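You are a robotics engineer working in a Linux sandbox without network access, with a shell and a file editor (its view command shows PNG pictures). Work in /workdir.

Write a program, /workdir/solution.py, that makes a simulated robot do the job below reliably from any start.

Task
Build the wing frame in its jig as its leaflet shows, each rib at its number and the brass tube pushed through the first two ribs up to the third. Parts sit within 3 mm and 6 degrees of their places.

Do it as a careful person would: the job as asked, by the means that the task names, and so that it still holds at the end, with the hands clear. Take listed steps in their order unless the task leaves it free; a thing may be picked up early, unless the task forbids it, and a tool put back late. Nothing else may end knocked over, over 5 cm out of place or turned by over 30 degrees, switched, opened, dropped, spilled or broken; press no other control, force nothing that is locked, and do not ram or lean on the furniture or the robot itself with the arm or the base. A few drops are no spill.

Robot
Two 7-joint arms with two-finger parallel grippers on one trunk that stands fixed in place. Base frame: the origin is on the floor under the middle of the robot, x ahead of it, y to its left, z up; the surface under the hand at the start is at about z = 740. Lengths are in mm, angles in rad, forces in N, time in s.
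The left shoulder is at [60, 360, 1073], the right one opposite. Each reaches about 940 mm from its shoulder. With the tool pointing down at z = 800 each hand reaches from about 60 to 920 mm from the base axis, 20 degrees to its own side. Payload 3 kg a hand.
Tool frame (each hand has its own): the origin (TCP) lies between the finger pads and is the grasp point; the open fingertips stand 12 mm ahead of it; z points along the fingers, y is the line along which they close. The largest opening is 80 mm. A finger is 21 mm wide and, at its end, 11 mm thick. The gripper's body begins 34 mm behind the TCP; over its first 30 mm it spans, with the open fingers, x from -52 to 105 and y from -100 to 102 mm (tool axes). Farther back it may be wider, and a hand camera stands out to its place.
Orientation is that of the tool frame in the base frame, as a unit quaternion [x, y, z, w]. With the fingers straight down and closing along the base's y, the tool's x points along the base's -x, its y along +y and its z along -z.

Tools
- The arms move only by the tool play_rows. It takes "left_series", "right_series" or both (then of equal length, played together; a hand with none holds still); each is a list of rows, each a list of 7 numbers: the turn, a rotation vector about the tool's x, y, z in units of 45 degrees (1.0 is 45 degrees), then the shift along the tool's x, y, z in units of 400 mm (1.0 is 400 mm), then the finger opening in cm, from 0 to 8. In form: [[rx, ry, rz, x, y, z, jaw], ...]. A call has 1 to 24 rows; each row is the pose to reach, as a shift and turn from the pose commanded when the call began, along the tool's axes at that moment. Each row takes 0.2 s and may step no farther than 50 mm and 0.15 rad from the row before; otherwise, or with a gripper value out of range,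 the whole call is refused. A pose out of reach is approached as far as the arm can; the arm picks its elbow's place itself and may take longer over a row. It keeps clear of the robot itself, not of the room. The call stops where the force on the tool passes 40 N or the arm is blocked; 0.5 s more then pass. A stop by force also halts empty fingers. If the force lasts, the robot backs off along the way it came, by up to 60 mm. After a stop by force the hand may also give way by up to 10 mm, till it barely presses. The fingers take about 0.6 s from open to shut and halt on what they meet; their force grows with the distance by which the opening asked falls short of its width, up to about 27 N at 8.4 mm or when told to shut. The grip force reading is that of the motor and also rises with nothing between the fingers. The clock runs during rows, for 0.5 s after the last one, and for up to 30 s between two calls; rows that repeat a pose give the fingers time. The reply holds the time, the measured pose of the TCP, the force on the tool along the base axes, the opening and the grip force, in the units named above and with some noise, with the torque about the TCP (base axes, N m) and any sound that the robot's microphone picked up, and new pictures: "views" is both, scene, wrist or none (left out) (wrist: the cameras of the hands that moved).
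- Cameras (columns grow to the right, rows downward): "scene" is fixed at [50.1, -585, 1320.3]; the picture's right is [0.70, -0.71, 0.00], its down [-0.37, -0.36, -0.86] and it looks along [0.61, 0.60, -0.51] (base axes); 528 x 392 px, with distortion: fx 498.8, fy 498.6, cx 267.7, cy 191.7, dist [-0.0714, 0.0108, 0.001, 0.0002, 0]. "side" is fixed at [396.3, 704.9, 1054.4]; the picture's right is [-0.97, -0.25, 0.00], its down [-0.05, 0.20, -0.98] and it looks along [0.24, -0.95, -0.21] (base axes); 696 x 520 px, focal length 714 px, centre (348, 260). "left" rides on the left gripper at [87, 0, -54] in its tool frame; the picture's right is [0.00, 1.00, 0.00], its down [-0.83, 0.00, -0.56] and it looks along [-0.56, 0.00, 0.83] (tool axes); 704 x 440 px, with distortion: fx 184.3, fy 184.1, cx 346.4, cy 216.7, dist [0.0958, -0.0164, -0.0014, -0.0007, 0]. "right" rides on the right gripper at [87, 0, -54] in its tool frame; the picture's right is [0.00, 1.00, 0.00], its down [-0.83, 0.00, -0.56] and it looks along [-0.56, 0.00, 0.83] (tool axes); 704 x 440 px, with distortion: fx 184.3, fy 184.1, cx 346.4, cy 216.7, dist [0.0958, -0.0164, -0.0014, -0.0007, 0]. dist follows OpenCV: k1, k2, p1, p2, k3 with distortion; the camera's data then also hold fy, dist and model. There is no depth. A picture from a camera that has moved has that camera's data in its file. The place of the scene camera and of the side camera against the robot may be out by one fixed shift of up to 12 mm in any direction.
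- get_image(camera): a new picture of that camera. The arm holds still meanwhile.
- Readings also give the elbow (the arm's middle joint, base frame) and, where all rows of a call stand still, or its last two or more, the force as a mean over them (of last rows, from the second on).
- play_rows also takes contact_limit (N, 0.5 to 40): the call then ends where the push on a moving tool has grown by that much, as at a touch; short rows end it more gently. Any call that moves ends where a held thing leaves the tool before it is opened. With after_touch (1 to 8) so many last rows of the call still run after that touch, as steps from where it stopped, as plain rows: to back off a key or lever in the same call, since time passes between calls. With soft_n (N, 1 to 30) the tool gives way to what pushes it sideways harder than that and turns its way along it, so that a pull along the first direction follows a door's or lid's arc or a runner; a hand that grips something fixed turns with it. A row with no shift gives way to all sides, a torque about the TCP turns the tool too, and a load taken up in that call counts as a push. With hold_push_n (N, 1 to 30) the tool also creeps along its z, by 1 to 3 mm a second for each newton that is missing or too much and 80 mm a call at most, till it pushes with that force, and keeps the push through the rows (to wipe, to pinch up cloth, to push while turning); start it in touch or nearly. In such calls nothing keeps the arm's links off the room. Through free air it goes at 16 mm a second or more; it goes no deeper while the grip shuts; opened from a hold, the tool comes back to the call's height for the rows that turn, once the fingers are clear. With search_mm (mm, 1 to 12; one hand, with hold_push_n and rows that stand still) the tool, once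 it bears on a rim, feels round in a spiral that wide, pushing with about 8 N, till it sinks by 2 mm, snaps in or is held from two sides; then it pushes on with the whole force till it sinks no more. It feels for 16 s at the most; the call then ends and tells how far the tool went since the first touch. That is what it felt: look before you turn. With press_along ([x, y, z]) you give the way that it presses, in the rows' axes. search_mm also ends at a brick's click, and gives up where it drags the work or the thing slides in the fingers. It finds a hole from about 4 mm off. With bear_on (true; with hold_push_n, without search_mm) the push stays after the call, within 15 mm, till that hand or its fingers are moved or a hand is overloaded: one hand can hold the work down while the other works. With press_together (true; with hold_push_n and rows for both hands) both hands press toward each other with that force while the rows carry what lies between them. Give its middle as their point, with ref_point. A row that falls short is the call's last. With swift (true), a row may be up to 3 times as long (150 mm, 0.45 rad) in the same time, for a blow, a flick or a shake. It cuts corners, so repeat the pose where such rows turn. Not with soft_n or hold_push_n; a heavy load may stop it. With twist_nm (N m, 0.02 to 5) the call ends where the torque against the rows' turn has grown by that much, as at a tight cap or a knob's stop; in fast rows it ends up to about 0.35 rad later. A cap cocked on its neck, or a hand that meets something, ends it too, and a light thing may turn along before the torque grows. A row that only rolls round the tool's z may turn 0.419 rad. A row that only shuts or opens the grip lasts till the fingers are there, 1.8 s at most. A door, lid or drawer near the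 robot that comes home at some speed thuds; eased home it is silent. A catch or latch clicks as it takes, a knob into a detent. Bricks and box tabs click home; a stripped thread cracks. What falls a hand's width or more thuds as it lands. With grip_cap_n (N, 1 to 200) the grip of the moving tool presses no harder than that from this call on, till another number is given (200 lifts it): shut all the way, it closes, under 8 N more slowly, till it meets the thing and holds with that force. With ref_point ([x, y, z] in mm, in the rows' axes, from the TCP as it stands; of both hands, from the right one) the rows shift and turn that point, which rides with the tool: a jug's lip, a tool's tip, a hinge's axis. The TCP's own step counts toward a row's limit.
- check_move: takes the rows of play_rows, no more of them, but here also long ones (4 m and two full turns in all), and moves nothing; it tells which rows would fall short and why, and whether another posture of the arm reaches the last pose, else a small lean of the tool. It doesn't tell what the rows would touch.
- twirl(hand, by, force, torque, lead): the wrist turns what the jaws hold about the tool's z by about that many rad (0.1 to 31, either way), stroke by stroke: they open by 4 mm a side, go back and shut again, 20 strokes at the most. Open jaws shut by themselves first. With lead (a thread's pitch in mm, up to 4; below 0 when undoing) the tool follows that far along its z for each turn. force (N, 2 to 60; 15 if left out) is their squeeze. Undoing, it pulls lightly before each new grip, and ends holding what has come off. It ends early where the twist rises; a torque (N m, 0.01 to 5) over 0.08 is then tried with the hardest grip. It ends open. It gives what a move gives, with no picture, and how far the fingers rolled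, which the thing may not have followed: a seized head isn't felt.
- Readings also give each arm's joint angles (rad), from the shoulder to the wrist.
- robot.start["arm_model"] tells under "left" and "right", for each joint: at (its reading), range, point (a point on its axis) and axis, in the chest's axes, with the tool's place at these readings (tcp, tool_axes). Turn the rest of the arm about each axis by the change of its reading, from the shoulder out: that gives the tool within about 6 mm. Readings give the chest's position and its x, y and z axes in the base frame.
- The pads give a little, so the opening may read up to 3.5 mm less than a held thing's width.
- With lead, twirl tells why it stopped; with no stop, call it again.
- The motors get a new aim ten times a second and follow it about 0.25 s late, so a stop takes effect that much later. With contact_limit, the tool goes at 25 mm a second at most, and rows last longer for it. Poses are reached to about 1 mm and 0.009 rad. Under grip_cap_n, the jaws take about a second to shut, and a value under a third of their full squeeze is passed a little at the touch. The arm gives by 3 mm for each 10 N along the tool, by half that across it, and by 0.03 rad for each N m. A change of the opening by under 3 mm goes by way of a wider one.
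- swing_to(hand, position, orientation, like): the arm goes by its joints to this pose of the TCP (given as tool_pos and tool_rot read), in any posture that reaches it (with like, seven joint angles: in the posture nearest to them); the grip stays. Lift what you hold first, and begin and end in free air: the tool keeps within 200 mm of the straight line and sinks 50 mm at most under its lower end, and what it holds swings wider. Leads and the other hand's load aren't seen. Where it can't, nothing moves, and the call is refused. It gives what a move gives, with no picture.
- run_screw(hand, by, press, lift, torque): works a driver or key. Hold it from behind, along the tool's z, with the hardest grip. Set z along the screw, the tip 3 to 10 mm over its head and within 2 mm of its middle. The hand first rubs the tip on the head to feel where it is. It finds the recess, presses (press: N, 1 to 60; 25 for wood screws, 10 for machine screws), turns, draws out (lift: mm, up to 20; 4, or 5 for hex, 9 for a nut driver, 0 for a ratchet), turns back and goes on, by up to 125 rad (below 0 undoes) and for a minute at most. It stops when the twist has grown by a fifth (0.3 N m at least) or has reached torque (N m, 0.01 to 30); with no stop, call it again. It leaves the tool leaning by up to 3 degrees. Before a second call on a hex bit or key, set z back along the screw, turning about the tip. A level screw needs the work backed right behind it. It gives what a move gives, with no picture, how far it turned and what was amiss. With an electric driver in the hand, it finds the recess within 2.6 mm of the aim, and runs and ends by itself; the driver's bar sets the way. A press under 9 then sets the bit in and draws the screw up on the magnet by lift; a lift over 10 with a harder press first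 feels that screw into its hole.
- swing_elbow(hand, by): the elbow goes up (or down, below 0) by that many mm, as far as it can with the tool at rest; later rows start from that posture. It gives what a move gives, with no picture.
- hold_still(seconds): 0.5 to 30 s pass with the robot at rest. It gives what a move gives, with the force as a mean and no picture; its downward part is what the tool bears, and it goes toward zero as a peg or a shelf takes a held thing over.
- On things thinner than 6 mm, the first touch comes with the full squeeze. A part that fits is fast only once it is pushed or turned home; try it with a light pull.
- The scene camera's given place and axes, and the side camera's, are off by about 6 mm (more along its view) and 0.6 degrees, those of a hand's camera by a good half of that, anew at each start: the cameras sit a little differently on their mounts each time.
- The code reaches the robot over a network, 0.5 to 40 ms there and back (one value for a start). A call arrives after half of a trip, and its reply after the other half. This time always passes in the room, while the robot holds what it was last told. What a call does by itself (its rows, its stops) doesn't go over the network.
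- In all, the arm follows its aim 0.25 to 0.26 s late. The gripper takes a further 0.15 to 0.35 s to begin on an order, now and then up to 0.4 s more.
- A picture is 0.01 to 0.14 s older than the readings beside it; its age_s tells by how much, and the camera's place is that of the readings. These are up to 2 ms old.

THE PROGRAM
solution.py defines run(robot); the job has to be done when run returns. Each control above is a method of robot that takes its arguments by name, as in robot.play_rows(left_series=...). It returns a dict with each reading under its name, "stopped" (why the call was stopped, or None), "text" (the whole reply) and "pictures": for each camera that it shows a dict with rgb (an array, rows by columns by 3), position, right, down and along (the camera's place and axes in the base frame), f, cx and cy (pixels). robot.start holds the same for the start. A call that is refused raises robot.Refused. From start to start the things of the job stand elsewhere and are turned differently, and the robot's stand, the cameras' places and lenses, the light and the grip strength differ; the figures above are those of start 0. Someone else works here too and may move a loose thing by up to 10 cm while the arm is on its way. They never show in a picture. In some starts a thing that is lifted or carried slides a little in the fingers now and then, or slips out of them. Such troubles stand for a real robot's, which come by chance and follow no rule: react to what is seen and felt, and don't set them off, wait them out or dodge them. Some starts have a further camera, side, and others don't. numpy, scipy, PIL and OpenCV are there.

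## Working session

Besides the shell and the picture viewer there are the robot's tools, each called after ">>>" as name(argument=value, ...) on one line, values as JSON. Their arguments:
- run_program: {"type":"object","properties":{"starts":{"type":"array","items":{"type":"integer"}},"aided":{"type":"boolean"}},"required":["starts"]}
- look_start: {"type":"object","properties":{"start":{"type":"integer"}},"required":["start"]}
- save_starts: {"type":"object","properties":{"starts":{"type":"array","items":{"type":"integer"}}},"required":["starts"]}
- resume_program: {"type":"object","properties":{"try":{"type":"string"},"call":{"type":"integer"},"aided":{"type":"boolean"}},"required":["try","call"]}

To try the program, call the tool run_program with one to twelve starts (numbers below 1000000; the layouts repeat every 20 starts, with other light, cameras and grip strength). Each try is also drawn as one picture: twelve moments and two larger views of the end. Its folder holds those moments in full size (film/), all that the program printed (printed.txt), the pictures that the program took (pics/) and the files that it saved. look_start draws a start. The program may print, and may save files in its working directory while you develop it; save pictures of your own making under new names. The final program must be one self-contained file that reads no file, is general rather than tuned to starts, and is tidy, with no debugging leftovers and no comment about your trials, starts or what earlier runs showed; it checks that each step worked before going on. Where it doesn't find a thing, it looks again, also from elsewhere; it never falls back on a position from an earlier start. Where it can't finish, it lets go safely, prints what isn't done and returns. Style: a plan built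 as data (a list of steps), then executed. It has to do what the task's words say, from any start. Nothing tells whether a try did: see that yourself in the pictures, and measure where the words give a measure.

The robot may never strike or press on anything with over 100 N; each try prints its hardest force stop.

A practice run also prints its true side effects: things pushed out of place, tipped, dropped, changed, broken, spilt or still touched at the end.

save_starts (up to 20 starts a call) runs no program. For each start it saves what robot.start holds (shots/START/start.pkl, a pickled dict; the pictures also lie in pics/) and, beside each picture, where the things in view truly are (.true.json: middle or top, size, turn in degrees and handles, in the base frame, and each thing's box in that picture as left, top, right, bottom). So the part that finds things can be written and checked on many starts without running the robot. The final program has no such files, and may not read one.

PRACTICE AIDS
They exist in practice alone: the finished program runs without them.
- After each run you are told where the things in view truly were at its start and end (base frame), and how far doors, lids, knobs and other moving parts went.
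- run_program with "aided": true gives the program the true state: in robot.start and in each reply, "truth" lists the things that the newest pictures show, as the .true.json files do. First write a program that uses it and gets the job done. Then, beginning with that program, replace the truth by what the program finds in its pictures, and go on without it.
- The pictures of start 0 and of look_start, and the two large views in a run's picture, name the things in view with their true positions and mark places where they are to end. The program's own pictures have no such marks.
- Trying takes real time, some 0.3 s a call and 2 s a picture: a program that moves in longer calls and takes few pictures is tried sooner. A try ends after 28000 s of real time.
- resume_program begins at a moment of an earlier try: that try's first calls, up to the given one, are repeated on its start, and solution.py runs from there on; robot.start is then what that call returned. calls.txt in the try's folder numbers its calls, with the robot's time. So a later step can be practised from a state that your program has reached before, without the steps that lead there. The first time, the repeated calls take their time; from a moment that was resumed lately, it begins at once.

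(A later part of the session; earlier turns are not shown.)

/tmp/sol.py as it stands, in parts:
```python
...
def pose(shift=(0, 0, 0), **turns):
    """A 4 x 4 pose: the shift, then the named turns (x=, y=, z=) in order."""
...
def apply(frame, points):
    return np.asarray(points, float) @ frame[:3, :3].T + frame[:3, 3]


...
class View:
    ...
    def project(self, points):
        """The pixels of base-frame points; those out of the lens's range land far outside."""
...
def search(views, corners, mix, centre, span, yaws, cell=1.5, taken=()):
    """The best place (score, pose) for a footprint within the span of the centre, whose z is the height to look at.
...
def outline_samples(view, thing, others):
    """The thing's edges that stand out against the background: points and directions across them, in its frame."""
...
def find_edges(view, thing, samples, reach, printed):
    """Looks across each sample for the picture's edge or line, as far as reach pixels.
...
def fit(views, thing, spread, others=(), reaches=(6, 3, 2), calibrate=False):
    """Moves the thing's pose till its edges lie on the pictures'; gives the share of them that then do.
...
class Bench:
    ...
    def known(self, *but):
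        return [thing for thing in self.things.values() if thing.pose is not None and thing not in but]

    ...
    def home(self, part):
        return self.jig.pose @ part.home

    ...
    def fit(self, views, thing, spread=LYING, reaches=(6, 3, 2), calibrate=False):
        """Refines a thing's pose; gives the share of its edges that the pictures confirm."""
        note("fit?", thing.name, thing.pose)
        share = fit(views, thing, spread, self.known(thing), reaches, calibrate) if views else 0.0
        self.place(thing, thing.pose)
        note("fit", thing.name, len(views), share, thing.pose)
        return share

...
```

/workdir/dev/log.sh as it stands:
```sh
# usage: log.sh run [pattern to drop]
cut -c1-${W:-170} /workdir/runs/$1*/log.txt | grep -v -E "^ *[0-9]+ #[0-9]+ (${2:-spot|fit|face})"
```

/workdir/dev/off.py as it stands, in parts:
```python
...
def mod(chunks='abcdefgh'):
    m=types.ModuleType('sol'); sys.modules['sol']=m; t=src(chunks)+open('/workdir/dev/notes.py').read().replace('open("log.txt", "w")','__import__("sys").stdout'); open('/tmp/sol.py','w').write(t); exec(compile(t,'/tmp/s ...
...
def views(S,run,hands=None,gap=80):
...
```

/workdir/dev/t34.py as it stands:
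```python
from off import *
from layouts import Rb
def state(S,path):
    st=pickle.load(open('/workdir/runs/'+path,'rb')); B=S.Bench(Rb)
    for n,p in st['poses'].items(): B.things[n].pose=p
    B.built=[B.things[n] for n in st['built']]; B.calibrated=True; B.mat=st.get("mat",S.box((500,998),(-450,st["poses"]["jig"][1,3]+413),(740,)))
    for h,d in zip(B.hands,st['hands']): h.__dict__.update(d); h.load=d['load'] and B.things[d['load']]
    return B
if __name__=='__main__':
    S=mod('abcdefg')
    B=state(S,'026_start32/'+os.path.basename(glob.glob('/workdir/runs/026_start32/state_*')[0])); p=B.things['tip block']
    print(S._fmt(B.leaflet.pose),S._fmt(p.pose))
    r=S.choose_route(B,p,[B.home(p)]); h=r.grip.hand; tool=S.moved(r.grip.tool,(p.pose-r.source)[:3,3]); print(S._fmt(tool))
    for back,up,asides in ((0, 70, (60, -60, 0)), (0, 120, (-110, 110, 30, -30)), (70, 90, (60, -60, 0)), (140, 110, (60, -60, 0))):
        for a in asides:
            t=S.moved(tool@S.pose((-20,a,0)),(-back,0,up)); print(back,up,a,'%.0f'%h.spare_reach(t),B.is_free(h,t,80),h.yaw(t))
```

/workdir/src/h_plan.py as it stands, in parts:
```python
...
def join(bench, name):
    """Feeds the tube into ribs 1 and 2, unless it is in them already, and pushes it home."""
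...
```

```bash
cd /workdir/dev; cat > t71.py <<'EOF'
from t34 import *
S=mod('abcdefg'); S.note=lambda *a: None
run=sys.argv[1]; B=state(S,run+'/'+sys.argv[2]); hands={h.side:h for h in B.hands}
for h in B.hands: h.gap=80
V={int(v.name.split('_')[0]):v for v in views(S,'/workdir/runs/'+run,hands)}
p=B.things['lower spar']
for grp in sys.argv[3:]:
    vs=[V[int(k)] for k in grp.split(',')]
    B.fit(vs,B.jig,S.NUDGED); out=[]
    for roll in (0,15,30,45,60,90,-15,-30,-45,-60):
        L=S.pose(x=roll)@S.pose((0,0,-3)); L[2,3]-=S.apply(L,p.shape.corners)[:,2].min()
        p.pose=B.home(p)@L; sh=B.fit(vs,p,(1,0.5,0.2,1,0.02,0.1),(4,2,2))
        err=[]
        for v in vs:
            pts,px,n,g=S.find_edges(v,p,S.outline_samples(v,p,B.known(p)),3,False)
            err.append(np.sum((px-v.project(S.apply(p.pose,pts)))*n,1)[g])
        err=np.concatenate(err)
        out.append('%d:%.2f/%+.2f/%.2f'%(roll,sh,np.median(err),np.mean(abs(err))))
    print(grp,' '.join(out))
EOF
python t71.py 044_start119 state_517.pkl 498,500,502,505 560,562 620,622 651,653,655,685,698,700 628,630,632 731,733,735,763,772,774
```

```text
498,500,502,505 0:0.98/-0.22/0.28 15:0.97/-0.33/0.42 30:0.91/-0.45/0.56 45:0.95/-0.58/0.62 60:0.97/-0.28/0.37 90:0.86/+0.50/0.66 -15:0.88/-0.53/0.62 -30:0.80/-0.49/0.72 -45:0.87/-0.32/0.54 -60:0.86/+0.15/0.45
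560,562 0:0.83/-0.68/0.80 15:0.85/-0.66/0.74 30:0.92/-0.35/0.35 45:0.84/-0.57/0.65 60:0.83/-0.78/0.89 90:0.85/-0.43/0.54 -15:0.91/-0.54/0.58 -30:0.89/-0.30/0.47 -45:0.86/+0.24/0.46 -60:0.88/+0.60/0.67
620,622 0:0.91/-0.38/0.42 15:0.90/-0.37/0.40 30:0.89/-0.01/0.22 45:0.89/-0.21/0.29 60:0.89/-0.51/0.52 90:0.90/-0.16/0.26 -15:0.90/-0.19/0.29 -30:0.89/+0.13/0.28 -45:0.89/+0.68/0.76 -60:0.85/+0.97/1.14
651,653,655,685,698,700 0:0.61/-1.35/1.52 15:0.44/-1.76/1.71 30:0.66/-0.46/0.84 45:0.76/-1.24/1.37 60:0.83/-0.55/0.76 90:0.90/-0.68/0.74 -15:0.88/-0.75/1.07 -30:0.71/-1.49/1.53 -45:0.48/-1.10/1.30 -60:0.59/-1.07/1.37
628,630,632 0:0.87/-1.08/1.09 15:0.92/-0.84/0.89 30:0.91/-0.72/0.78 45:0.87/-1.06/1.10 60:0.86/-1.10/1.12 90:0.87/-0.69/0.70 -15:0.87/-1.01/1.03 -30:0.88/-0.85/0.86 -45:0.91/-0.51/0.56 -60:0.86/-0.01/0.45
731,733,735,763,772,774 0:0.64/-1.48/1.56 15:0.46/-1.65/1.64 30:0.59/-1.37/1.39 45:0.78/-1.28/1.33 60:0.83/-0.51/0.73 90:0.90/-0.64/0.71 -15:0.83/-0.77/1.09 -30:0.76/-1.56/1.52 -45:0.38/-1.70/1.55 -60:0.60/-1.09/1.37
```

```bash
cd /workdir; cat > dev/t72.py <<'EOF'
import re,glob,sys
rows=[]
for f in sorted(glob.glob('/workdir/runs/04[134]_*/log.txt')+glob.glob('/workdir/runs/03[5-9]_*/log.txt')+glob.glob('/workdir/runs/040_*/log.txt')):
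    part=None; pr=[]
    for l in open(f):
        w=l.split()
        if len(w)>3 and w[2]=='HOLD': part=' '.join(w[3:-3]); pr=[]
        if len(w)>3 and w[2]=='press': pr.append([float(x) for x in re.findall(r'-?\d+\.\d+',l)])
        if len(w)>3 and w[2]=='poke' and part and part.startswith('rib'):
            entry=int(w[5]); v=[float(x) for x in re.findall(r'-?\d+\.\d+',l)]
            zs=[(entry+p[2],p[3],p[4],p[5]) for p in pr]
            st=[z for z in zs if z[0]>2.5 and z[3]>1.2]
            rows.append((f.split('/')[-2],part,w[3],w[4],v[0],v[1],v[2],st))
print(len(rows),sum(bool(r[-1]) for r in rows))
for r in rows:
    if r[-1] or r[6]>1.2: print(*r[:7],' '.join('z%.1f(%.1f,%.1f,%.1f)'%z for z in r[-1]))
EOF
python dev/t72.py
```

```text
209 21
035_start43 rib 2 0.87 0 0 -0.7 -0.15 0.37 z3.4(-0.7,-0.8,1.6)
039_start46 rib 4 0.91 0 0 -0.49 0.46 -0.27 z4.0(-0.2,1.0,2.3)
039_start68 rib 7 0.86 0 0 0.16 0.07 2.43 z3.8(-0.4,-0.4,2.5) z2.7(-0.5,-0.9,2.6)
039_start76 rib 2 0.87 0 0 -0.9 0.36 -0.31 z3.5(-0.6,0.7,2.3)
041_start56 rib 5 0 0 -1.49 -0.0 0.11 z4.9(-0.8,0.0,1.8)
041_start68 rib 2 0 0 0.18 -0.63 1.68 
041_start70 rib 1 0 0 -0.23 0.21 -3.78 z3.6(-0.1,1.4,1.7)
041_start74 rib 1 0 0 0.29 0.04 0.31 z4.8(-1.3,1.1,3.4)
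041_start74 rib 6 0 0 0.49 -0.22 -0.08 z3.1(-0.7,0.4,2.2)
043_start100 rib 4 0 0 -0.44 0.54 1.25 
043_start100 rib 7 0 0 -0.02 0.35 1.37 
043_start101 rib 2 0 0 -0.52 -0.08 0.09 z5.1(-1.0,0.7,3.7)
043_start102 rib 1 0 0 0.27 -1.04 2.12 
043_start102 rib 5 0 0 -0.1 0.35 0.47 z3.5(-0.5,-0.0,1.3)
043_start105 rib 2 0 0 0.33 0.42 0.37 z3.3(-0.9,0.9,2.4)
043_start105 rib 6 0 0 -0.45 0.47 -0.2 z3.1(-0.5,1.4,2.5)
044_start110 rib 5 0 0 -0.06 0.4 -0.47 z3.8(-0.6,0.6,3.2)
044_start112 rib 3 0 0 -0.35 -0.02 0.22 z5.3(-1.2,-0.3,3.4)
044_start112 rib 7 0 0 0.71 -0.4 0.36 z2.9(-0.7,0.3,2.4)
044_start113 rib 6 0 0 0.4 -0.17 5.6 z5.2(-0.5,0.8,3.6) z5.2(-0.8,1.0,4.3)
044_start114 rib 2 0 0 -0.63 0.35 0.03 z2.7(-0.5,0.7,1.4)
044_start116 rib 3 0 0 -0.31 0.29 0.39 z2.7(-0.6,-0.3,1.8)
044_start117 rib 1 0 0 0.55 0.17 0.13 z2.9(-0.5,0.1,1.3)
044_start117 rib 2 0 0 -0.2 0.26 -0.43 z2.7(-1.0,1.0,2.6)
044_start119 rib 2 0 0 0.19 -0.36 1.95 z5.1(-0.3,0.1,3.4) z4.8(-1.1,0.0,4.5)
044_start119 rib 2 0 0 1.05 0.25 1.56 
044_start119 rib 2 0 0 0.78 1.03 1.81 
044_start119 rib 2 0 0 -0.0 0.73 1.92 
044_start119 rib 2 0 0 0.16 0.15 1.56 
044_start119 rib 2 0 0 0.46 0.23 2.07 
```

```bash
cd /workdir; cat > dev/t73.py <<'EOF'
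import re,glob,sys,numpy as np
np.set_printoptions(precision=2,suppress=True,linewidth=170)
rows=[]
num=lambda l:[float(x) for x in re.findall(r'-?\d+\.\d+',l)]
for f in sorted(glob.glob('/workdir/runs/04[134]_*/log.txt')+glob.glob('/workdir/runs/039_*/log.txt')):
    hand=None
    for l in open(f):
        w=l.split()
        if len(w)>6 and w[2]=='route' and w[3]=='rib': hand=w[6]; pr=[]
        if len(w)>3 and w[2]=='gripped': gr=num(l)
        if len(w)>3 and w[2]=='HOLD': pr=[]
        if len(w)>3 and w[2]=='press': pr.append(num(l))
        if len(w)>3 and w[2]=='poke': pk=num(l)
        if len(w)>4 and w[2]=='PLACED' and w[3]=='rib' and hand:
            pl=num(l)
            rows.append((f.split('/')[-2],int(w[4]),hand,pk[0],pk[1],pk[2],pk[6],pk[7],pl[1],pl[2],pl[3],pl[5],pr[-1][0],pr[-1][1],gr[2],gr[3])); hand=None
print('poke xyz, F xy, placed xyz pitch, drift xy, grip off xy')
for h in sorted({r[2] for r in rows}):
    a=np.array([r[3:] for r in rows if r[2]==h and r[10]<1.5]); print(h,len(a),a.mean(0),'\n     ',a.std(0))
for k in range(1,8):
    a=np.array([r[3:] for r in rows if r[1]==k and r[10]<1.5]); print(k,len(a),a.mean(0))
for run in sorted({r[0] for r in rows}):
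    print(run,' '.join('%s:%+.1f/%+.1f'%(r[2],r[3],r[8]) for r in rows if r[0]==run))
EOF
python dev/t73.py
```

```text
poke xyz, F xy, placed xyz pitch, drift xy, grip off xy
L 32 [ 0.04 -0.    0.12 -0.27  0.49 -0.01 -0.21  0.31  0.09  0.04  0.05 -0.09  0.  ] 
      [0.34 0.29 0.78 0.59 0.47 0.45 0.25 0.26 0.15 0.35 0.43 0.28 0.4 ]
Lf 54 [-0.    0.01  0.13 -0.32  0.24 -0.21 -0.11  0.29  0.14 -0.01  0.04 -0.02 -0.07] 
      [0.38 0.39 0.55 0.49 0.57 0.62 0.25 0.16 0.14 0.43 0.42 0.35 0.29]
R 111 [ 0.09  0.09  0.09 -0.4  -0.12  0.15 -0.06  0.23  0.17  0.11  0.12 -0.01  0.05] 
      [0.45 0.29 0.47 0.58 0.47 0.6  0.25 0.14 0.15 0.43 0.32 0.37 0.36]
1 29 [ 0.09  0.04  0.25 -0.24  0.23 -0.38 -0.15  0.28  0.07  0.11  0.09  0.03 -0.06]
2 28 [-0.03  0.    0.12 -0.27  0.11  0.01 -0.07  0.25  0.13 -0.09  0.06 -0.02  0.07]
3 28 [-0.01  0.04  0.07 -0.47 -0.09 -0.   -0.09  0.23  0.11  0.08  0.19 -0.03 -0.08]
4 28 [-0.08  0.09  0.07 -0.42  0.21 -0.05 -0.08  0.29  0.14 -0.01  0.07 -0.06  0.02]
5 28 [ 0.03  0.06  0.18 -0.38 -0.07  0.1  -0.12  0.23  0.15  0.06  0.14  0.02  0.08]
6 28 [ 0.18  0.08 -0.05 -0.4   0.25  0.14 -0.14  0.33  0.15  0.16  0.01 -0.09 -0.07]
7 28 [ 0.21  0.04  0.09 -0.33 -0.06  0.37 -0.01  0.21  0.32  0.17  0.04 -0.01  0.11]
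039_start46 R:+0.5/-0.5 Lf:+0.6/+1.0 R:+0.1/-0.7 Lf:-0.5/-0.3 R:-0.3/-0.7 Lf:-0.5/-0.7 R:+0.4/+0.1
039_start68 Lf:+0.2/-0.2 Lf:+0.4/+0.8 R:+0.3/+0.7 Lf:-0.4/-0.2 R:-0.3/-0.4 Lf:+0.2/+0.6 R:+0.2/+0.8 R:+0.8/+0.6
039_start76 R:+0.9/+1.0 Lf:-0.9/-0.2 R:-0.4/-0.7 R:+0.3/-0.5 R:+0.3/+0.2 R:+0.4/-0.2 R:+0.3/+0.6
039_start81 L:+0.1/+0.6 L:+0.2/+0.7 L:-0.1/-0.2 L:-0.4/-0.3 R:-0.3/-0.1 L:+0.1/-0.6 L:+0.3/+0.7
041_start56 Lf:-0.4/-0.8 Lf:-0.0/+0.1 R:+0.1/+0.7 R:-0.8/-0.8 R:-1.5/-1.2 R:-0.7/-0.4 R:+0.2/+0.8
041_start68 Lf:+0.4/+0.1 Lf:+0.2/+0.1 R:-0.4/+0.2 Lf:-0.5/+0.1 R:-0.8/-0.6 Lf:+0.8/+0.5 R:-0.0/+0.9
041_start70 L:-0.2/-0.5 L:+0.3/+0.7 R:-0.2/-0.1 L:+0.3/+0.6 R:-0.2/+0.2 L:-0.0/-0.3 R:-0.4/-0.5
041_start74 Lf:+0.3/-0.8 Lf:+0.2/-0.1 R:+0.2/-0.1 Lf:-0.0/+0.3 R:+0.1/-0.6 Lf:+0.5/+0.8 R:+0.3/+0.4
041_start76 Lf:+0.3/-0.0 Lf:+0.2/+0.6 R:+1.0/+0.2 R:+0.4/-0.1 R:+0.3/+0.1 R:+0.2/-0.2 R:-0.2/-0.8
041_start81 L:+0.4/+0.6 L:-0.3/-0.5 L:+0.1/-0.1 L:+0.4/+0.1 R:+0.5/+0.9 L:-0.0/-0.4 R:+0.3/+0.8
043_start100 Lf:-0.5/-1.6 Lf:+0.1/-0.7 R:+0.4/+1.0 R:-0.4/-0.3 R:-0.1/+0.3 R:+0.3/+0.9 R:-0.0/+0.9
043_start101 L:-0.1/-0.2 L:-0.5/-0.1 L:+0.2/-0.0 L:-0.7/-0.1 R:+0.1/+0.2 L:+0.3/+0.1 R:-0.2/+0.2
043_start102 Lf:+0.3/-0.3 R:-0.2/+0.3 R:-0.7/-0.1 R:-1.0/-0.5 R:-0.1/+1.0 R:+0.1/+0.4 R:+0.1/+1.1
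043_start103 L:+0.0/+0.5 L:-0.1/-0.0 R:+0.2/-0.1 L:+0.5/+0.2 R:-0.0/-0.9 L:+0.8/+0.1 R:-0.6/-0.6
043_start104 Lf:+0.0/-0.9 Lf:-0.3/-1.0 R:+0.7/+0.5 R:-0.5/-0.3 R:+0.1/+0.5 R:+0.5/+0.3 R:-0.2/-0.2
043_start105 Lf:-0.0/-0.9 Lf:+0.3/+0.2 R:+0.5/+0.4 Lf:-0.1/+0.5 R:+0.6/+0.5 Lf:-0.5/-0.2 R:+0.4/-0.1
043_start106 Lf:+0.1/-0.7 Lf:-0.7/-0.5 R:-0.1/-0.3 Lf:-0.1/-0.5 R:+0.3/+0.1 Lf:-0.4/-0.1 R:+0.3/+0.3
043_start108 Lf:+0.2/-0.5 Lf:+0.2/+0.7 R:+0.4/+0.6 Lf:+0.0/+0.5 R:+0.6/+0.9 Lf:+0.3/+0.6 R:+0.2/-0.2
043_start109 Lf:-0.4/-0.3 R:+0.3/+0.1 R:-0.7/-0.6 R:+0.0/-0.8 R:-0.3/-0.5 R:+0.8/+0.0 R:+0.6/+0.2
044_start110 L:-0.2/-0.4 L:+0.5/+0.3 R:+0.1/+0.9 L:+0.3/-0.1 R:-0.1/+0.7 L:-0.8/-1.1 R:-0.2/+0.6
044_start111 L:-0.1/+0.7 R:+0.3/+0.9 R:+0.3/-0.2 R:+0.1/-0.1 R:+0.6/+1.2 R:+0.1/+0.5 R:+0.3/+0.8
044_start112 L:-0.2/-0.6 L:+0.1/-0.4 R:-0.3/+0.2 L:+0.1/-0.3 R:+0.3/+0.6 R:+0.2/+0.1 R:+0.7/+1.2
044_start113 Lf:-0.3/-0.6 Lf:-0.4/-0.2 R:-0.5/-1.1 R:+0.1/-0.4 R:+0.2/-0.8 Lf:+0.5/+0.4 R:+0.6/+0.0
044_start114 Lf:-0.3/-1.0 Lf:-0.6/-1.2 R:-0.0/-0.4 Lf:+0.2/-0.1 R:+0.8/+0.3 Lf:+0.5/+0.5 R:-0.3/-0.1
044_start115 Lf:+0.3/-1.0 Lf:-0.2/-1.2 R:-0.7/-1.1 R:+0.5/+0.7 R:-0.4/-0.4 R:+0.7/+0.8 R:+0.6/+0.6
044_start116 Lf:+0.3/-0.8 Lf:-0.7/-1.2 R:-0.3/+0.5 R:-0.1/+0.8 R:+0.2/+0.9 R:+0.0/+0.7 R:+0.3/+0.9
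044_start117 Lf:+0.6/-0.4 Lf:-0.2/+0.5 R:-0.3/-0.8 R:-0.2/-0.4 R:-0.1/-0.6 R:+0.6/+0.1 R:+0.9/+0.4
044_start118 Lf:+0.1/-0.2 Lf:+0.3/+0.6 R:-0.2/+0.5 R:+0.5/+0.9 R:+0.7/+0.9 R:-0.0/+0.8 R:+0.5/+0.9
044_start119 Lf:+0.2/-1.2 Lf:+0.2/-1.1 R:+1.1/+0.3 R:+0.8/+0.3 R:-0.0/-1.1 R:+0.2/+0.1 R:+0.5/+0.3
```

```bash
cd /workdir; W=190 sh dev/log.sh 044_start112 'face|STATE|ribs|parked|drag|can_go|spot' | awk '/STEP lay the upper spar/{f=1} /STEP push the tube/{f=0} f' | head -80; grep -h "PLACED upper spar" runs/04[134]*/log.txt | cut -c12-; grep -h "PLACED tube" runs/04[134]*/log.txt | cut -c12-
```

```text
1828 #866 STEP lay the upper spar 0
1829 #866 route upper spar 10.73 R x-98 z9.5 l8 r0 o20 c11 None
1848 #877 fit upper spar 5 0.90 [778.52 -202.00 758.90 | 0.00 0.01 88.30]
1848 #877 fit stick holder 5 0.68 [812.80 -203.63 740.00 | -0.00 -0.00 -1.63]
1848 #877 fit tube 5 0.92 [765.29 -202.06 762.42 | -0.01 0.93 88.46]
1849 #877 route upper spar 10.73 R x-98 z9.5 l8 r0 o20 c11 None
1854 #880 last look upper spar 0.95 136 [-0.23 -0.08 -0.09 | 0.00 0.00 0.02]
1865 #889 gripped upper spar 7.20 8.00 (-0.18 0.09 0.31) (0.08 0.03 -0.18)
1875 #893 fit jig 1 0.86 [638.32 -220.49 754.49 | -0.01 0.07 -0.06]
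1875 #893 HOLD upper spar 0.92 -0.72 7.20
1888 #904 press (-0.10 0.30 -7.70) (0.35 -0.01 0.15)
1890 #905 press (0.80 -0.50 -10.50) (-0.57 -0.14 2.37)
1893 #906 press (0.90 -0.40 -10.60) (-0.54 -0.12 4.04)
1893 #906 poke 0 0 11 [-0.60 -1.10 0.68 | -0.13 0.03 -0.26] (0.01 0.54 4.04)
1898 #908 press (-0.80 -3.70 0.30) (0.00 0.32 0.14)
1901 #909 press (-0.30 -4.00 0.50) (-0.66 2.02 0.76)
1903 #910 press (-0.10 -4.00 0.30) (-0.08 2.32 0.56)
1905 #911 press (-0.10 -4.00 0.30) (-0.06 2.45 0.37)
1905 #911 slid True [-147.80 -0.08 -0.09 | 0.04 -1.83 -0.17] (2.45 0.06 0.37)
1909 #912 levelled [-0.89 -0.74 1.06 | 0.12 -0.29 -0.25] (1.40 -1.70 1.20)
1912 #913 press (-0.10 0.20 -0.20) (-0.55 0.80 4.46)
1915 #914 press (0.10 0.20 -0.20) (-0.95 0.38 4.41)
1915 #914 pressed [-0.70 -0.82 0.72 | 0.20 -0.21 -0.24] (0.38 0.96 4.41)
1935 #925 fit jig 4 0.92 [638.43 -220.44 754.26 | -0.03 0.04 -0.05]
1935 #925 fit upper spar 4 0.95 [605.27 -204.45 784.36 | 0.24 -1.63 89.61]
1935 #925 PLACED upper spar 0.95 [-0.86 -0.31 3.58 | 0.19 -1.66 -0.34] (0.92 1.18 7.85)
1935 #925 SETBACK the upper spar is not in its place 
1973 #944 fit jig 6 0.88 [638.33 -220.21 754.20 | -0.00 -0.00 -0.02]
1973 #944 fit jig 6 0.11 [638.65 -215.43 754.20 | 0.00 0.00 179.56]
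1975 #944 fit stick holder 6 0.69 [812.44 -203.46 740.00 | -0.00 0.00 -1.61]
1976 #944 fit rib holder 6 0.84 [670.95 80.57 740.00 | -0.00 -0.00 -15.68]
1977 #944 fit leaflet 6 0.91 [887.35 -129.87 740.00 | -0.00 -0.00 -0.07]
1977 #944 fit upper spar 6 0.00 [788.95 -189.25 758.00 | 0.00 0.00 85.39]
1978 #944 fit upper spar 6 0.97 [605.14 -204.67 784.36 | 0.24 -1.63 89.61]
1978 #944 found upper spar 0.97 [605.14 -204.67 784.36 | 0.24 -1.63 89.61]
1978 #944 fit tube 6 0.97 [765.26 -202.62 761.83 | -0.01 -1.53 89.09]
1979 #944 fit tube 6 0.97 [765.31 -202.68 761.74 | -0.01 -1.57 89.11]
1979 #944 fit tube 6 0.95 [765.55 -202.42 761.26 | 0.00 -0.66 88.67]
1979 #944 fit tube 6 0.97 [765.25 -202.62 761.86 | -0.01 -1.53 89.09]
1980 #944 fit tube 6 0.94 [766.22 -202.63 759.97 | -0.05 -3.80 90.32]
1980 #944 fit tube 6 0.93 [765.69 -202.06 761.03 | -0.01 0.46 88.06]
1980 #944 found tube 0.97 [765.31 -202.68 761.74 | -0.01 -1.57 89.11]
1980 #944 fit stick holder 6 0.69 [812.43 -203.46 740.00 | -0.00 0.00 -1.61]
1981 #944 fit rib holder 6 0.84 [670.95 80.57 740.00 | -0.00 -0.00 -15.68]
1981 #944 STEP lay the upper spar 1
1981 #944 route upper spar 3.33 R x-56 z9.5 l0 r0 o20 c3 None
2012 #958 fit upper spar 5 0.94 [605.31 -204.52 784.42 | 0.24 -1.63 89.62]
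2013 #958 route upper spar 3.33 R x-56 z9.5 l0 r0 o20 c3 None
2019 #961 last look upper spar 0.91 47 [0.15 -0.02 -0.02 | 0.00 -0.00 -0.03]
2040 #980 gripped upper spar 6.80 8.00 (0.37 -0.18 0.08) (0.08 -0.20 -0.19)
2051 #983 fit jig 1 0.91 [638.20 -220.05 754.46 | -0.01 -0.00 -0.13]
2051 #983 HOLD upper spar 0.85 -0.45 6.80
2064 #993 press (0.00 0.30 -7.70) (0.38 0.08 -0.36)
2067 #994 press (0.50 0.40 -11.40) (-0.02 -0.36 2.57)
2070 #995 press (0.60 0.40 -11.40) (-0.23 -0.42 4.48)
2070 #995 poke 0 0 11 [0.55 -0.48 -0.09 | -0.16 -0.10 0.13] (-0.28 0.23 4.49)
2074 #997 press (0.50 -4.40 0.20) (-0.04 -0.01 -0.03)
2077 #998 press (-0.20 -6.40 0.60) (0.04 1.25 0.45)
2080 #999 press (-0.20 -6.50 0.60) (0.11 2.74 0.68)
2080 #999 slid True [-149.03 -0.47 -0.31 | -0.08 -1.87 0.29] (2.74 -0.10 0.68)
2084 #1000 levelled [-1.82 -0.03 0.04 | -0.32 -0.49 0.13] (1.00 0.40 3.10)
2088 #1001 press (0.30 0.20 -0.10) (-1.20 0.23 4.40)
2091 #1002 press (-0.10 0.10 -0.10) (-0.50 0.62 4.18)
2095 #1003 press (0.00 0.20 -0.10) (-0.54 0.44 4.41)
2095 #1003 pressed [-1.69 0.00 -0.54 | -0.16 -0.01 0.13] (0.44 0.54 4.41)
2115 #1014 fit jig 4 0.92 [638.30 -220.44 754.22 | -0.04 -0.00 -0.03]
2115 #1014 fit upper spar 4 0.93 [604.14 -204.58 780.84 | -0.11 -0.03 90.06]
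2115 #1014 PLACED upper spar 0.93 [-0.98 0.67 0.13 | -0.11 -0.06 0.09] (0.99 0.90 0.29)
LACED upper spar 0.95 [-0.91 0.26 0.22 | 0.24 -0.02 0.13] (0.91 0.59 0.26)
LACED upper spar 0.97 [-1.00 0.33 0.32 | 0.05 0.04 0.18] (1.00 0.80 0.41)
LACED upper spar 0.95 [-0.89 0.14 0.06 | -0.15 0.02 -0.19] (0.89 0.62 0.12)
LACED upper spar 0.97 [-0.90 0.31 0.23 | -0.08 0.03 -0.01] (0.90 0.33 0.29)
LACED upper spar 0.94 [-0.75 -0.23 0.39 | -0.08 0.05 -0.04] (0.75 0.34 0.51)
LACED upper spar 0.96 [-0.80 -0.28 0.19 | 0.21 -0.01 0.03] (0.80 0.36 0.21)
LACED upper spar 0.92 [-0.97 0.59 4.31 | -0.15 -1.73 -0.24] (1.04 1.21 8.74)
LACED upper spar 0.93 [-1.05 0.95 0.32 | 0.01 0.00 0.03] (1.05 1.04 0.33)
LACED upper spar 0.98 [-0.42 0.31 0.27 | 0.10 -0.05 -0.09] (0.42 0.53 0.39)
LACED upper spar 0.95 [-0.90 0.32 0.47 | -0.00 0.00 0.04] (0.90 0.42 0.48)
PLACED upper spar 0.92 [-0.65 0.03 0.28 | 0.14 -0.06 0.11] (0.65 0.32 0.43)
LACED upper spar 0.93 [-0.77 -0.59 0.08 | -0.33 -0.08 -0.14] (0.77 0.96 0.29)
LACED upper spar 0.95 [-0.77 -0.38 0.25 | 0.18 -0.03 -0.09] (0.77 0.61 0.33)
LACED upper spar 0.93 [-0.77 -0.13 0.32 | 0.05 -0.04 -0.30] (0.77 0.90 0.43)
LACED upper spar 0.96 [0.26 -0.05 0.51 | 0.40 0.05 -0.15] (0.26 0.44 0.64)
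LACED upper spar 0.93 [-0.79 -0.10 -0.12 | -0.47 -0.14 0.31] (0.80 0.89 0.48)
PLACED upper spar 0.97 [0.86 0.20 0.35 | 0.30 0.03 0.17] (0.87 0.64 0.43)
LACED upper spar 0.94 [-0.88 0.09 0.38 | -0.22 -0.02 -0.12] (0.88 0.41 0.43)
LACED upper spar 0.96 [-0.98 0.38 0.64 | 0.10 0.07 0.03] (0.98 0.46 0.83)
PLACED upper spar 0.92 [-1.03 0.16 0.58 | -0.32 0.03 0.04] (1.03 0.28 0.65)
PLACED upper spar 0.95 [-1.13 0.25 0.56 | 0.03 0.06 0.05] (1.13 0.37 0.71)
PLACED upper spar 0.97 [-0.92 0.32 0.66 | 0.16 0.09 -0.06] (0.92 0.48 0.90)
PLACED upper spar 0.97 [-1.21 0.28 0.54 | 0.10 -0.03 0.06] (1.21 0.43 0.61)
PLACED upper spar 0.97 [-1.05 0.14 0.34 | -0.10 0.01 0.01] (1.05 0.18 0.35)
LACED upper spar 0.95 [-1.10 -0.43 -0.19 | -0.36 -0.23 -0.20] (1.11 0.96 0.77)
LACED upper spar 0.97 [-0.68 0.06 0.16 | 0.39 -0.01 -0.03] (0.68 0.14 0.19)
LACED upper spar 0.92 [0.01 -0.34 -0.08 | -0.09 -0.04 0.03] (0.01 0.43 0.19)
PLACED upper spar 0.97 [0.13 -0.21 0.17 | 0.13 -0.05 0.19] (0.13 0.71 0.30)
LACED upper spar 0.93 [-0.93 0.72 0.10 | -0.32 -0.05 0.06] (0.93 0.88 0.23)
PLACED upper spar 0.97 [-0.86 0.68 0.14 | 0.54 0.00 0.04] (0.86 0.78 0.15)
LACED upper spar 0.93 [-0.82 0.91 0.14 | -0.04 -0.06 -0.04] (0.82 1.02 0.30)
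PLACED upper spar 0.97 [-0.90 0.83 0.43 | 0.36 -0.02 -0.02] (0.90 0.89 0.49)
LACED upper spar 0.93 [-0.77 0.20 0.31 | 0.04 -0.08 -0.06] (0.77 0.35 0.52)
PLACED upper spar 0.95 [-0.73 0.25 0.58 | 0.10 0.02 0.09] (0.73 0.47 0.63)
LACED upper spar 0.89 [-0.81 -0.63 0.23 | -0.34 -0.02 -0.02] (0.81 0.70 0.28)
LACED upper spar 0.91 [-0.91 1.00 0.32 | 0.06 -0.02 -0.06] (0.91 1.16 0.37)
LACED upper spar 0.94 [-0.78 0.40 0.74 | -0.06 0.13 -0.02] (0.78 0.45 1.07)
LACED upper spar 0.95 [-0.86 -0.31 3.58 | 0.19 -1.66 -0.34] (0.92 1.18 7.85)
PLACED upper spar 0.93 [-0.98 0.67 0.13 | -0.11 -0.06 0.09] (0.99 0.90 0.29)
PLACED upper spar 0.97 [0.78 0.56 0.57 | 0.16 0.05 -0.04] (0.78 0.65 0.69)
LACED upper spar 0.95 [-1.04 1.08 0.16 | -0.02 -0.05 -0.10] (1.04 1.34 0.30)
LACED upper spar 0.97 [-0.85 0.72 0.15 | 0.18 -0.08 -0.21] (0.85 1.26 0.35)
LACED upper spar 0.93 [-1.05 -0.07 0.37 | -0.14 0.03 -0.13] (1.05 0.41 0.44)
LACED upper spar 0.83 [-0.43 -0.10 0.05 | 0.07 -0.03 -0.01] (0.43 0.14 0.12)
LACED upper spar 0.93 [-1.02 -0.40 -0.06 | 0.26 -0.14 -0.00] (1.02 0.40 0.42)
LACED upper spar 0.95 [-0.37 -0.36 0.12 | 0.41 -0.06 0.11] (0.37 0.65 0.26)
LACED upper spar 0.95 [-1.01 -0.45 0.16 | -0.01 -0.02 -0.16] (1.02 0.86 0.22)
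LACED upper spar 0.96 [-1.03 -0.55 0.34 | 0.31 -0.01 -0.24] (1.03 1.17 0.37)
LACED upper spar 0.93 [-1.25 1.14 0.15 | 0.03 -0.08 0.14] (1.25 1.50 0.37)
LACED upper spar 0.97 [-1.04 0.76 0.30 | 0.30 -0.03 0.17] (1.04 1.20 0.37)
LACED upper spar 0.92 [-0.94 -0.55 -0.07 | -0.03 -0.24 -0.10] (0.94 0.82 0.68)
PLACED upper spar 0.97 [-0.70 -0.31 0.26 | 0.46 -0.02 -0.11] (0.70 0.59 0.32)
LACED tube 0.83 [1.80 0.36 -0.41 | -0.07 0.06 -0.05] (1.80 0.40 0.46)
LACED tube 0.96 [-0.36 0.30 -0.57 | 0.07 0.07 0.02] (0.36 0.31 0.63)
LACED tube 0.94 [-0.25 0.08 0.25 | 0.00 0.38 -0.12] (0.25 0.18 0.58)
LACED tube 0.96 [0.39 -0.14 -0.92 | -0.01 0.18 -0.36] (0.39 0.45 1.07)
LACED tube 0.95 [-0.50 -0.42 0.27 | 0.02 0.60 0.26] (0.50 0.65 0.79)
LACED tube 0.96 [0.31 -0.88 -0.63 | 0.04 0.17 0.20] (0.31 1.06 0.78)
LACED tube 0.95 [-0.50 0.10 -0.53 | -0.15 0.20 -0.22] (0.50 0.29 0.71)
LACED tube 0.96 [0.16 -0.01 -0.78 | 0.30 -0.14 -0.06] (0.16 0.06 0.90)
PLACED tube 0.94 [-0.65 -0.27 0.85 | 0.01 1.02 -0.05] (0.66 0.31 1.75)
PLACED tube 0.88 [0.45 -0.66 -0.67 | -0.05 0.37 -0.49] (0.45 1.09 0.99)
LACED tube 0.94 [-0.60 -0.67 0.05 | 0.03 0.19 -0.08] (0.60 0.74 0.22)
LACED tube 0.97 [0.42 -0.96 -0.79 | 0.10 0.23 -0.27] (0.42 1.19 0.99)
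LACED tube 0.90 [0.17 -0.36 0.49 | 0.01 0.65 0.18] (0.18 0.52 1.06)
LACED tube 0.94 [1.18 -0.65 -1.04 | 0.10 -0.11 0.12] (1.18 0.76 1.13)
PLACED tube 0.80 [2.46 0.72 -0.65 | -0.11 0.32 -0.09] (2.46 0.80 0.93)
PLACED tube 0.96 [0.68 0.55 -0.67 | 0.12 -0.11 -0.01] (0.68 0.55 0.77)
LACED tube 0.90 [2.16 0.10 0.48 | 0.04 -0.23 -0.77] (2.17 0.78 0.68)
LACED tube 0.91 [3.58 0.04 -0.32 | 0.11 0.57 -1.39] (3.59 1.26 0.82)
PLACED tube 0.95 [3.77 -0.11 -0.90 | -0.04 0.19 -1.17] (3.78 1.13 1.06)
PLACED tube 0.96 [3.71 -0.29 -1.10 | 0.08 0.53 -1.27] (3.72 1.39 1.57)
PLACED tube 0.96 [3.83 -0.29 -0.74 | 0.08 0.67 -1.37] (3.85 1.49 1.33)
PLACED tube 0.95 [3.64 -0.18 -1.04 | 0.07 0.30 -1.20] (3.65 1.22 1.30)
PLACED tube 0.95 [3.74 -0.34 -0.85 | 0.07 0.21 -1.13] (3.75 1.33 1.03)
LACED tube 0.94 [0.82 -0.14 0.92 | -0.04 0.62 0.63] (0.83 0.70 1.47)
LACED tube 0.96 [2.15 -0.53 -0.92 | 0.18 0.28 0.07] (2.15 0.59 1.16)
PLACED tube 0.91 [-0.15 0.30 0.40 | -0.00 0.42 0.41] (0.16 0.66 0.77)
PLACED tube 0.96 [0.52 0.31 -0.52 | -0.04 0.06 0.31] (0.52 0.59 0.57)
LACED tube 0.90 [-0.21 0.97 0.44 | 0.02 0.60 0.59] (0.22 1.49 0.97)
PLACED tube 0.96 [0.44 0.52 -0.86 | 0.09 0.04 0.26] (0.44 0.74 0.90)
PLACED tube 0.94 [-0.11 0.15 0.31 | -0.00 0.50 -0.10] (0.11 0.23 0.74)
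PLACED tube 0.96 [0.73 -0.11 -0.72 | 0.11 0.11 -0.26] (0.73 0.34 0.82)
PLACED tube 0.92 [-0.34 -0.27 -0.47 | -0.05 0.17 -0.25] (0.34 0.48 0.61)
PLACED tube 0.94 [0.97 -0.34 -1.02 | 0.21 -0.21 -0.25] (0.97 0.55 1.20)
LACED tube 0.92 [-0.48 0.49 1.22 | -0.01 1.48 0.22] (0.50 0.68 2.51)
LACED tube 0.94 [-1.37 -0.03 -0.61 | 0.02 0.17 -0.44] (1.37 0.41 0.76)
LACED tube 0.94 [0.22 -0.14 -0.63 | 0.03 0.47 -0.70] (0.22 0.75 1.04)
PLACED tube 0.94 [-1.46 -0.35 -0.50 | -0.06 -0.04 -0.32] (1.46 0.63 0.53)
PLACED tube 0.96 [-0.45 -0.35 -0.59 | 0.17 -0.21 -0.23] (0.45 0.55 0.77)
LACED tube 0.94 [-0.97 0.76 -0.01 | 0.02 0.13 -0.09] (0.97 0.84 0.12)
LACED tube 0.94 [0.17 0.41 -0.87 | 0.11 0.33 -0.32] (0.17 0.69 1.15)
LACED tube 0.94 [0.45 -0.24 1.08 | -0.04 0.92 0.05] (0.46 0.28 1.88)
LACED tube 0.96 [1.29 -0.20 -0.57 | 0.20 -0.25 -0.20] (1.29 0.38 0.79)
LACED tube 0.88 [-0.34 0.03 0.73 | -0.02 0.52 0.69] (0.35 0.63 1.19)
LACED tube 0.94 [0.96 -0.24 -0.90 | -0.01 0.14 0.38] (0.96 0.57 1.02)
LACED tube 0.92 [-0.18 -0.73 -0.56 | 0.05 0.01 -0.69] (0.19 1.33 0.57)
LACED tube 0.95 [0.24 -0.87 -0.53 | 0.09 0.01 -0.72] (0.24 1.49 0.54)
LACED tube 0.89 [-0.97 1.35 0.54 | 0.03 0.92 -0.50] (0.98 1.79 1.35)
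LACED tube 0.96 [-0.03 1.07 -0.31 | 0.10 0.10 -0.49] (0.03 1.50 0.40)
PLACED tube 0.95 [-0.18 -0.73 0.22 | 0.03 0.74 -0.19] (0.18 0.90 0.87)
PLACED tube 0.96 [0.68 -1.04 -0.54 | 0.12 0.09 -0.16] (0.68 1.18 0.62)
```

```bash
cd /workdir; for f in runs/0*/log.txt; do awk -v f=$(basename $(dirname $f)) '/ STEP /{s=$0} /gripped/{g=$2} /stopped stopped.*left the tool/{sub(/^ *[0-9]+ #[0-9]+ STEP /,"",s); print f, "grip@"g, "lost@"$2, s}' $f; done; ls -d runs/* | wc -l; cat > dev/t74.py <<'EOF'
import re,glob,numpy as np,collections
np.set_printoptions(precision=2,suppress=True,linewidth=170)
D=collections.defaultdict(list)
for f in sorted(glob.glob('/workdir/runs/04[134]_*/log.txt')):
    on=False
    for l in open(f):
        if 'STEP check the whole' in l: on=True
        if on and ' PLACED ' in l:
            name=re.search(r'PLACED (.*?) \d\.\d\d \[',l).group(1); v=[float(x) for x in re.findall(r'-?\d+\.\d+',l)]
            D[name].append([v[0],*v[-3:],abs(v[4])])
for n,a in D.items(): a=np.array(a); print(n,len(a),'share min %.2f'%a[:,0].min(),'max miss,roll',a[:,1:].max(0))
EOF
python dev/t74.py
```

```text
025_start28 grip@#861 lost@#864 push the tube through ribs 1 and 2 up to rib 3 0
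027_start34 grip@#90 lost@#92 set the tip block on its pins 0
028_start56 grip@#588 lost@#591 stand rib 6 at its number 0
030_start68 grip@#740 lost@#743 push the tube through ribs 1 and 2 up to rib 3 0
030_start74 grip@#105 lost@#107 set the tip block on its pins 1
030_start76 grip@#1171 lost@#1235 push the tube through ribs 1 and 2 up to rib 3 3
035_start43 grip@#573 lost@#577 stand rib 2 at its number 1
042_start14 grip@#263 lost@#264 set the tip block on its pins 1
043_start102 grip@#922 lost@#923 push the tube through ribs 1 and 2 up to rib 3 0
044_start119 grip@#89 lost@#95 set the tip block on its pins 0
106
tip block 27 share min 0.75 max miss,roll [0.68 1.   0.4  0.9 ]
lower spar 27 share min 0.80 max miss,roll [0.15 1.04 1.2  0.95]
leading edge 27 share min 0.85 max miss,roll [1.18 0.96 0.86 2.42]
trailing edge 27 share min 0.82 max miss,roll [0.94 0.93 1.79 1.02]
rib 1 27 share min 0.86 max miss,roll [1.55 1.37 1.43 1.4 ]
rib 2 27 share min 0.91 max miss,roll [1.61 1.22 0.75 0.89]
rib 3 27 share min 0.89 max miss,roll [1.36 0.64 0.7  1.06]
rib 4 27 share min 0.86 max miss,roll [1.37 0.67 0.55 0.66]
rib 5 27 share min 0.84 max miss,roll [1.2  0.69 0.41 1.12]
rib 6 27 share min 0.89 max miss,roll [1.44 0.62 0.55 0.33]
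rib 7 27 share min 0.89 max miss,roll [1.39 0.81 0.67 2.66]
upper spar 27 share min 0.83 max miss,roll [1.21 1.26 1.07 0.54]
tube 27 share min 0.88 max miss,roll [3.85 1.5  1.57 0.3 ]
```

```bash
cd /workdir; cat dev/x6.py; for r in 025_start28 030_start68 043_start102 028_start56 035_start43; do echo == $r; grep -B6 -A3 "stopped stopped.*left the tool" runs/$r/log.txt | cut -c1-200; grep -A200 "stopped stopped.*left the tool" runs/$r/log.txt | grep -E "hunted|T-moved" | head -2| cut -c1-200; done
```

```text
import random
DROP = "DROPLIST".split(","); LAST = LASTSTEP
def main(bench):
    rnd = random.Random(int(bench.jig.pose[0, 3] * 1000))
    for step in PLAN[1:LAST]:
        part = bench.things[step.arguments[0]] if step.arguments else None
        if part and part not in bench.built and (part.name in DROP or part.kind in DROP):
            try:
                if len(step.arguments) > 1: make_room(bench, bench.things[step.arguments[1]])
                goal = bench.home(part) @ pose((96 * (part.kind == "tube"), 0, 0))
                hand = fetch(bench, part, [goal])
                up = moved(hand.aim, max(0, 835 - hand.aim[2, 3]) * UP); over = goal @ inverse(hand.hold); over[2, 3] = 835
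                tools = hand.path(hand.aim, up) + hand.path(up, over); k = 1 + int((len(tools) - 1) * rnd.random() ** 1.5)
                hand.play(tools[:k]); hand.load = None; part.forget(); part.tumbled = True
                hand.set_jaw(hand.gap + 4); note("DROPPED", part.name, part.last_pose)
            except Exception as e:
                note("SETBACK", e, traceback.format_exc()); stand_clear(bench)
        ok = carry_out(bench, step); note("RESULT", step.words, ok); print("RESULT", step.words, ok)
        if not ok and part.kind != "strip": break
    stand_clear(bench)
TRIES = 4
== 025_start28
1123 #841 route tube 41.00 R x30 z9.0 l16 r0 o11 c41 None
1130 #848 fit tube 3 0.97 [718.31 -81.10 759.68 | -0.37 -12.83 87.41]
1130 #848 fit stick holder 3 0.70 [766.44 -101.76 740.00 | -0.00 -0.00 0.15]
1131 #848 route tube 36.50 R x30 z9.0 l16 r0 o13 c36 None
1135 #850 last look tube 0.94 [-0.18 0.41 -0.37 | 0.00 0.00 0.00]
1143 #861 gripped tube 6.90 (0.52 -0.04 0.15) (-0.03 -0.17 0.05)
1149 #864 stopped stopped in row 3 (right hand): the held thing left the tool; the commanded pose is now the measured one
1149 #864 SETBACK the right hand fell short: stopped in row 3 (right hand): the held thing left the tool; the commanded pose is now the measured one 
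1153 #868 T-moved tube (718.00 -80.00 760.00 87.00 13.00) (713.00 -83.00 758.00 70.00 18.00)
1168 #879 spot jig 0.62 [590.00 -119.00 754.20 | 0.00 0.00 0.00]
1153 #868 T-moved tube (718.00 -80.00 760.00 87.00 13.00) (713.00 -83.00 758.00 70.00 18.00)
1269 #942 T-moved tube (576.00 99.00 808.00 90.00 2.00) (577.00 4.00 775.00 90.00 0.00)
== 030_start68
 980 #715 route tube 33.00 R x30 z9.0 l8 r0 o11 c33 None
 989 #722 fit tube 3 0.97 [717.54 -80.75 759.58 | -0.38 -12.77 87.37]
 989 #722 fit stick holder 3 0.66 [765.74 -101.57 740.00 | -0.00 -0.00 0.17]
 990 #722 route tube 33.00 R x30 z9.0 l8 r0 o11 c33 None
 993 #724 last look tube 0.95 93 [0.58 -0.04 -0.24 | 0.00 0.00 0.01]
1002 #740 gripped tube 6.90 (-0.12 0.06 -0.14) (0.11 -0.05 0.10)
1005 #743 stopped stopped in row 1 (right hand): the held thing left the tool; the commanded pose is now the measured one
1005 #743 SHORT [577.19 129.93 814.74 | 179.93 7.95 -90.01] [719.00 -53.50 835.20 | -179.62 21.04 -92.40] 104.33 time: 1149.1 (-0.02 0.86 0.49 1.59 -0.04 0.63 -1.21)
1005 #743 SETBACK the right hand stopped in row 1 (right hand): the held thing left the tool; the commanded pose is now the measured one 
1008 #745 parked (-0.35 0.16 -0.00 2.05 0.00 0.93 -0.36)
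1012 #748 T-moved tube (718.00 -80.00 760.00 87.00 13.00) (718.00 -86.00 762.00 90.00 72.00)
== 043_start102
1708 #896 fit tube 3 0.88 [677.13 -220.80 762.17 | -0.01 0.07 89.84]
1709 #896 fit tube 3 0.75 [677.15 -217.64 762.14 | -0.01 0.10 89.81]
1709 #896 fit stick holder 3 0.85 [725.12 -220.84 740.00 | -0.00 -0.00 -0.14]
1712 #896 route tube 8.00 R x18 z2.0 l0 r0 o13 c8 None
1719 #898 last look tube 0.95 102 [0.65 -0.09 -0.39 | 0.00 0.00 -0.04]
1750 #922 gripped tube 6.80 8.00 (0.14 0.31 -0.12) (0.04 0.01 -0.03)
1754 #923 stopped stopped in row 10 (right hand): the held thing left the tool; the commanded pose is now the measured one
1754 #923 SHORT [677.19 -202.23 799.02 | -179.99 -0.25 -90.17] [676.70 -202.80 799.90 | -179.76 -0.08 -90.08] 159.71 time: 1284.6 (-0.01 0.68 0.27 1.86 -0.29 0.64 -1.14)
1754 #923 SETBACK the right hand stopped in row 10 (right hand): the held thing left the tool; the commanded pose is now the measured one 
1761 #925 parked (-0.31 0.16 -0.04 2.06 0.01 0.93 -0.36)
1870 #955 hunted tube 0.96 (677.67 -220.15 761.55) [677.67 -220.15 761.55 | -0.02 -0.30 89.75]
== 028_start56
 828 #571 fit rib 6 3 0.98 [738.09 22.60 752.02 | 0.00 0.00 89.20]
 828 #571 fit rib holder 3 0.81 [674.39 38.59 740.00 | -0.00 0.00 -0.65]
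 828 #571 route rib 6 7.46 R x20 z19.5 l8 r0 o16 c7 None
 831 #573 last look rib 6 0.95 86 [0.33 0.06 -0.02 | 0.00 0.00 0.07]
 838 #588 gripped rib 6 3.20 (-0.17 -0.05 -0.40) (-0.21 0.01 0.20)
 839 #589 STATE seat rib 6
 842 #591 stopped stopped in row 9 (right hand): the held thing left the tool; the commanded pose is now the measured one
 842 #591 SHORT [624.30 -280.17 818.15 | 179.98 8.01 -179.98] [703.10 -61.70 834.90 | 179.97 7.96 -119.99] 198.41 time: 915.6 (0.28 0.75 0.17 1.64 -0.05 0.65 -0.62)
 842 #591 SETBACK the right hand stopped in row 9 (right hand): the held thing left the tool; the commanded pose is now the measured one 
 844 #593 parked (-0.16 0.17 -0.20 2.05 0.05 0.92 -0.39)
 847 #596 T-moved rib 6 (739.00 43.00 762.00 -1.00 0.00) (721.00 22.00 758.00 0.00 67.00)
== 035_start43
1160 #558 route rib 2 56.32 L MAKESHIFT [14.74 -11.84 9.84 | -90.00 0.00 -150.00] w19.7 r0 o32 c18 None
1172 #561 last look rib 2 0.95 111 [1.05 -0.82 -0.24 | 0.00 -0.00 -0.58]
1182 #573 gripped rib 2 19.10 19.68 (1.10 0.43 -1.40) (0.09 0.08 0.23)
1185 #575 can_go left every row is in reach
1185 #576 can_go right every row is in reach
1185 #576 handover R MAKESHIFT [-27.70 0.00 10.15 | 0.00 45.00 180.00] w4.0 r0 o0 c3 True [503.32 12.55 963.39 | -139.22 26.74 171.48] [536.68 -12.55 956.61 | 118.98 -22.09 -169.34]
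1187 #577 stopped stopped in row 6 (left hand): the held thing left the tool; the commanded pose is now the measured one
1187 #577 SHORT [749.75 160.33 835.00 | -156.54 15.52 119.32] [749.70 161.30 835.30 | -156.71 15.70 119.12] 52.87 time: 984.2 (-0.21 1.01 0.56 1.29 -0.01 1.09 -0.95)
1187 #577 SETBACK the left hand stopped in row 6 (left hand): the held thing left the tool; the commanded pose is now the measured one 
1190 #579 parked (-0.56 0.16 0.21 2.06 -0.04 0.93 -0.32)
1195 #582 T-moved rib 2 (741.00 175.00 758.00 -8.00 67.00) (763.00 175.00 756.00 104.00 81.00)
1283 #613 hunted rib 2 0.98 (762.50 175.37 756.97) [778.06 150.80 749.95 | 83.05 -11.93 142.62]
```

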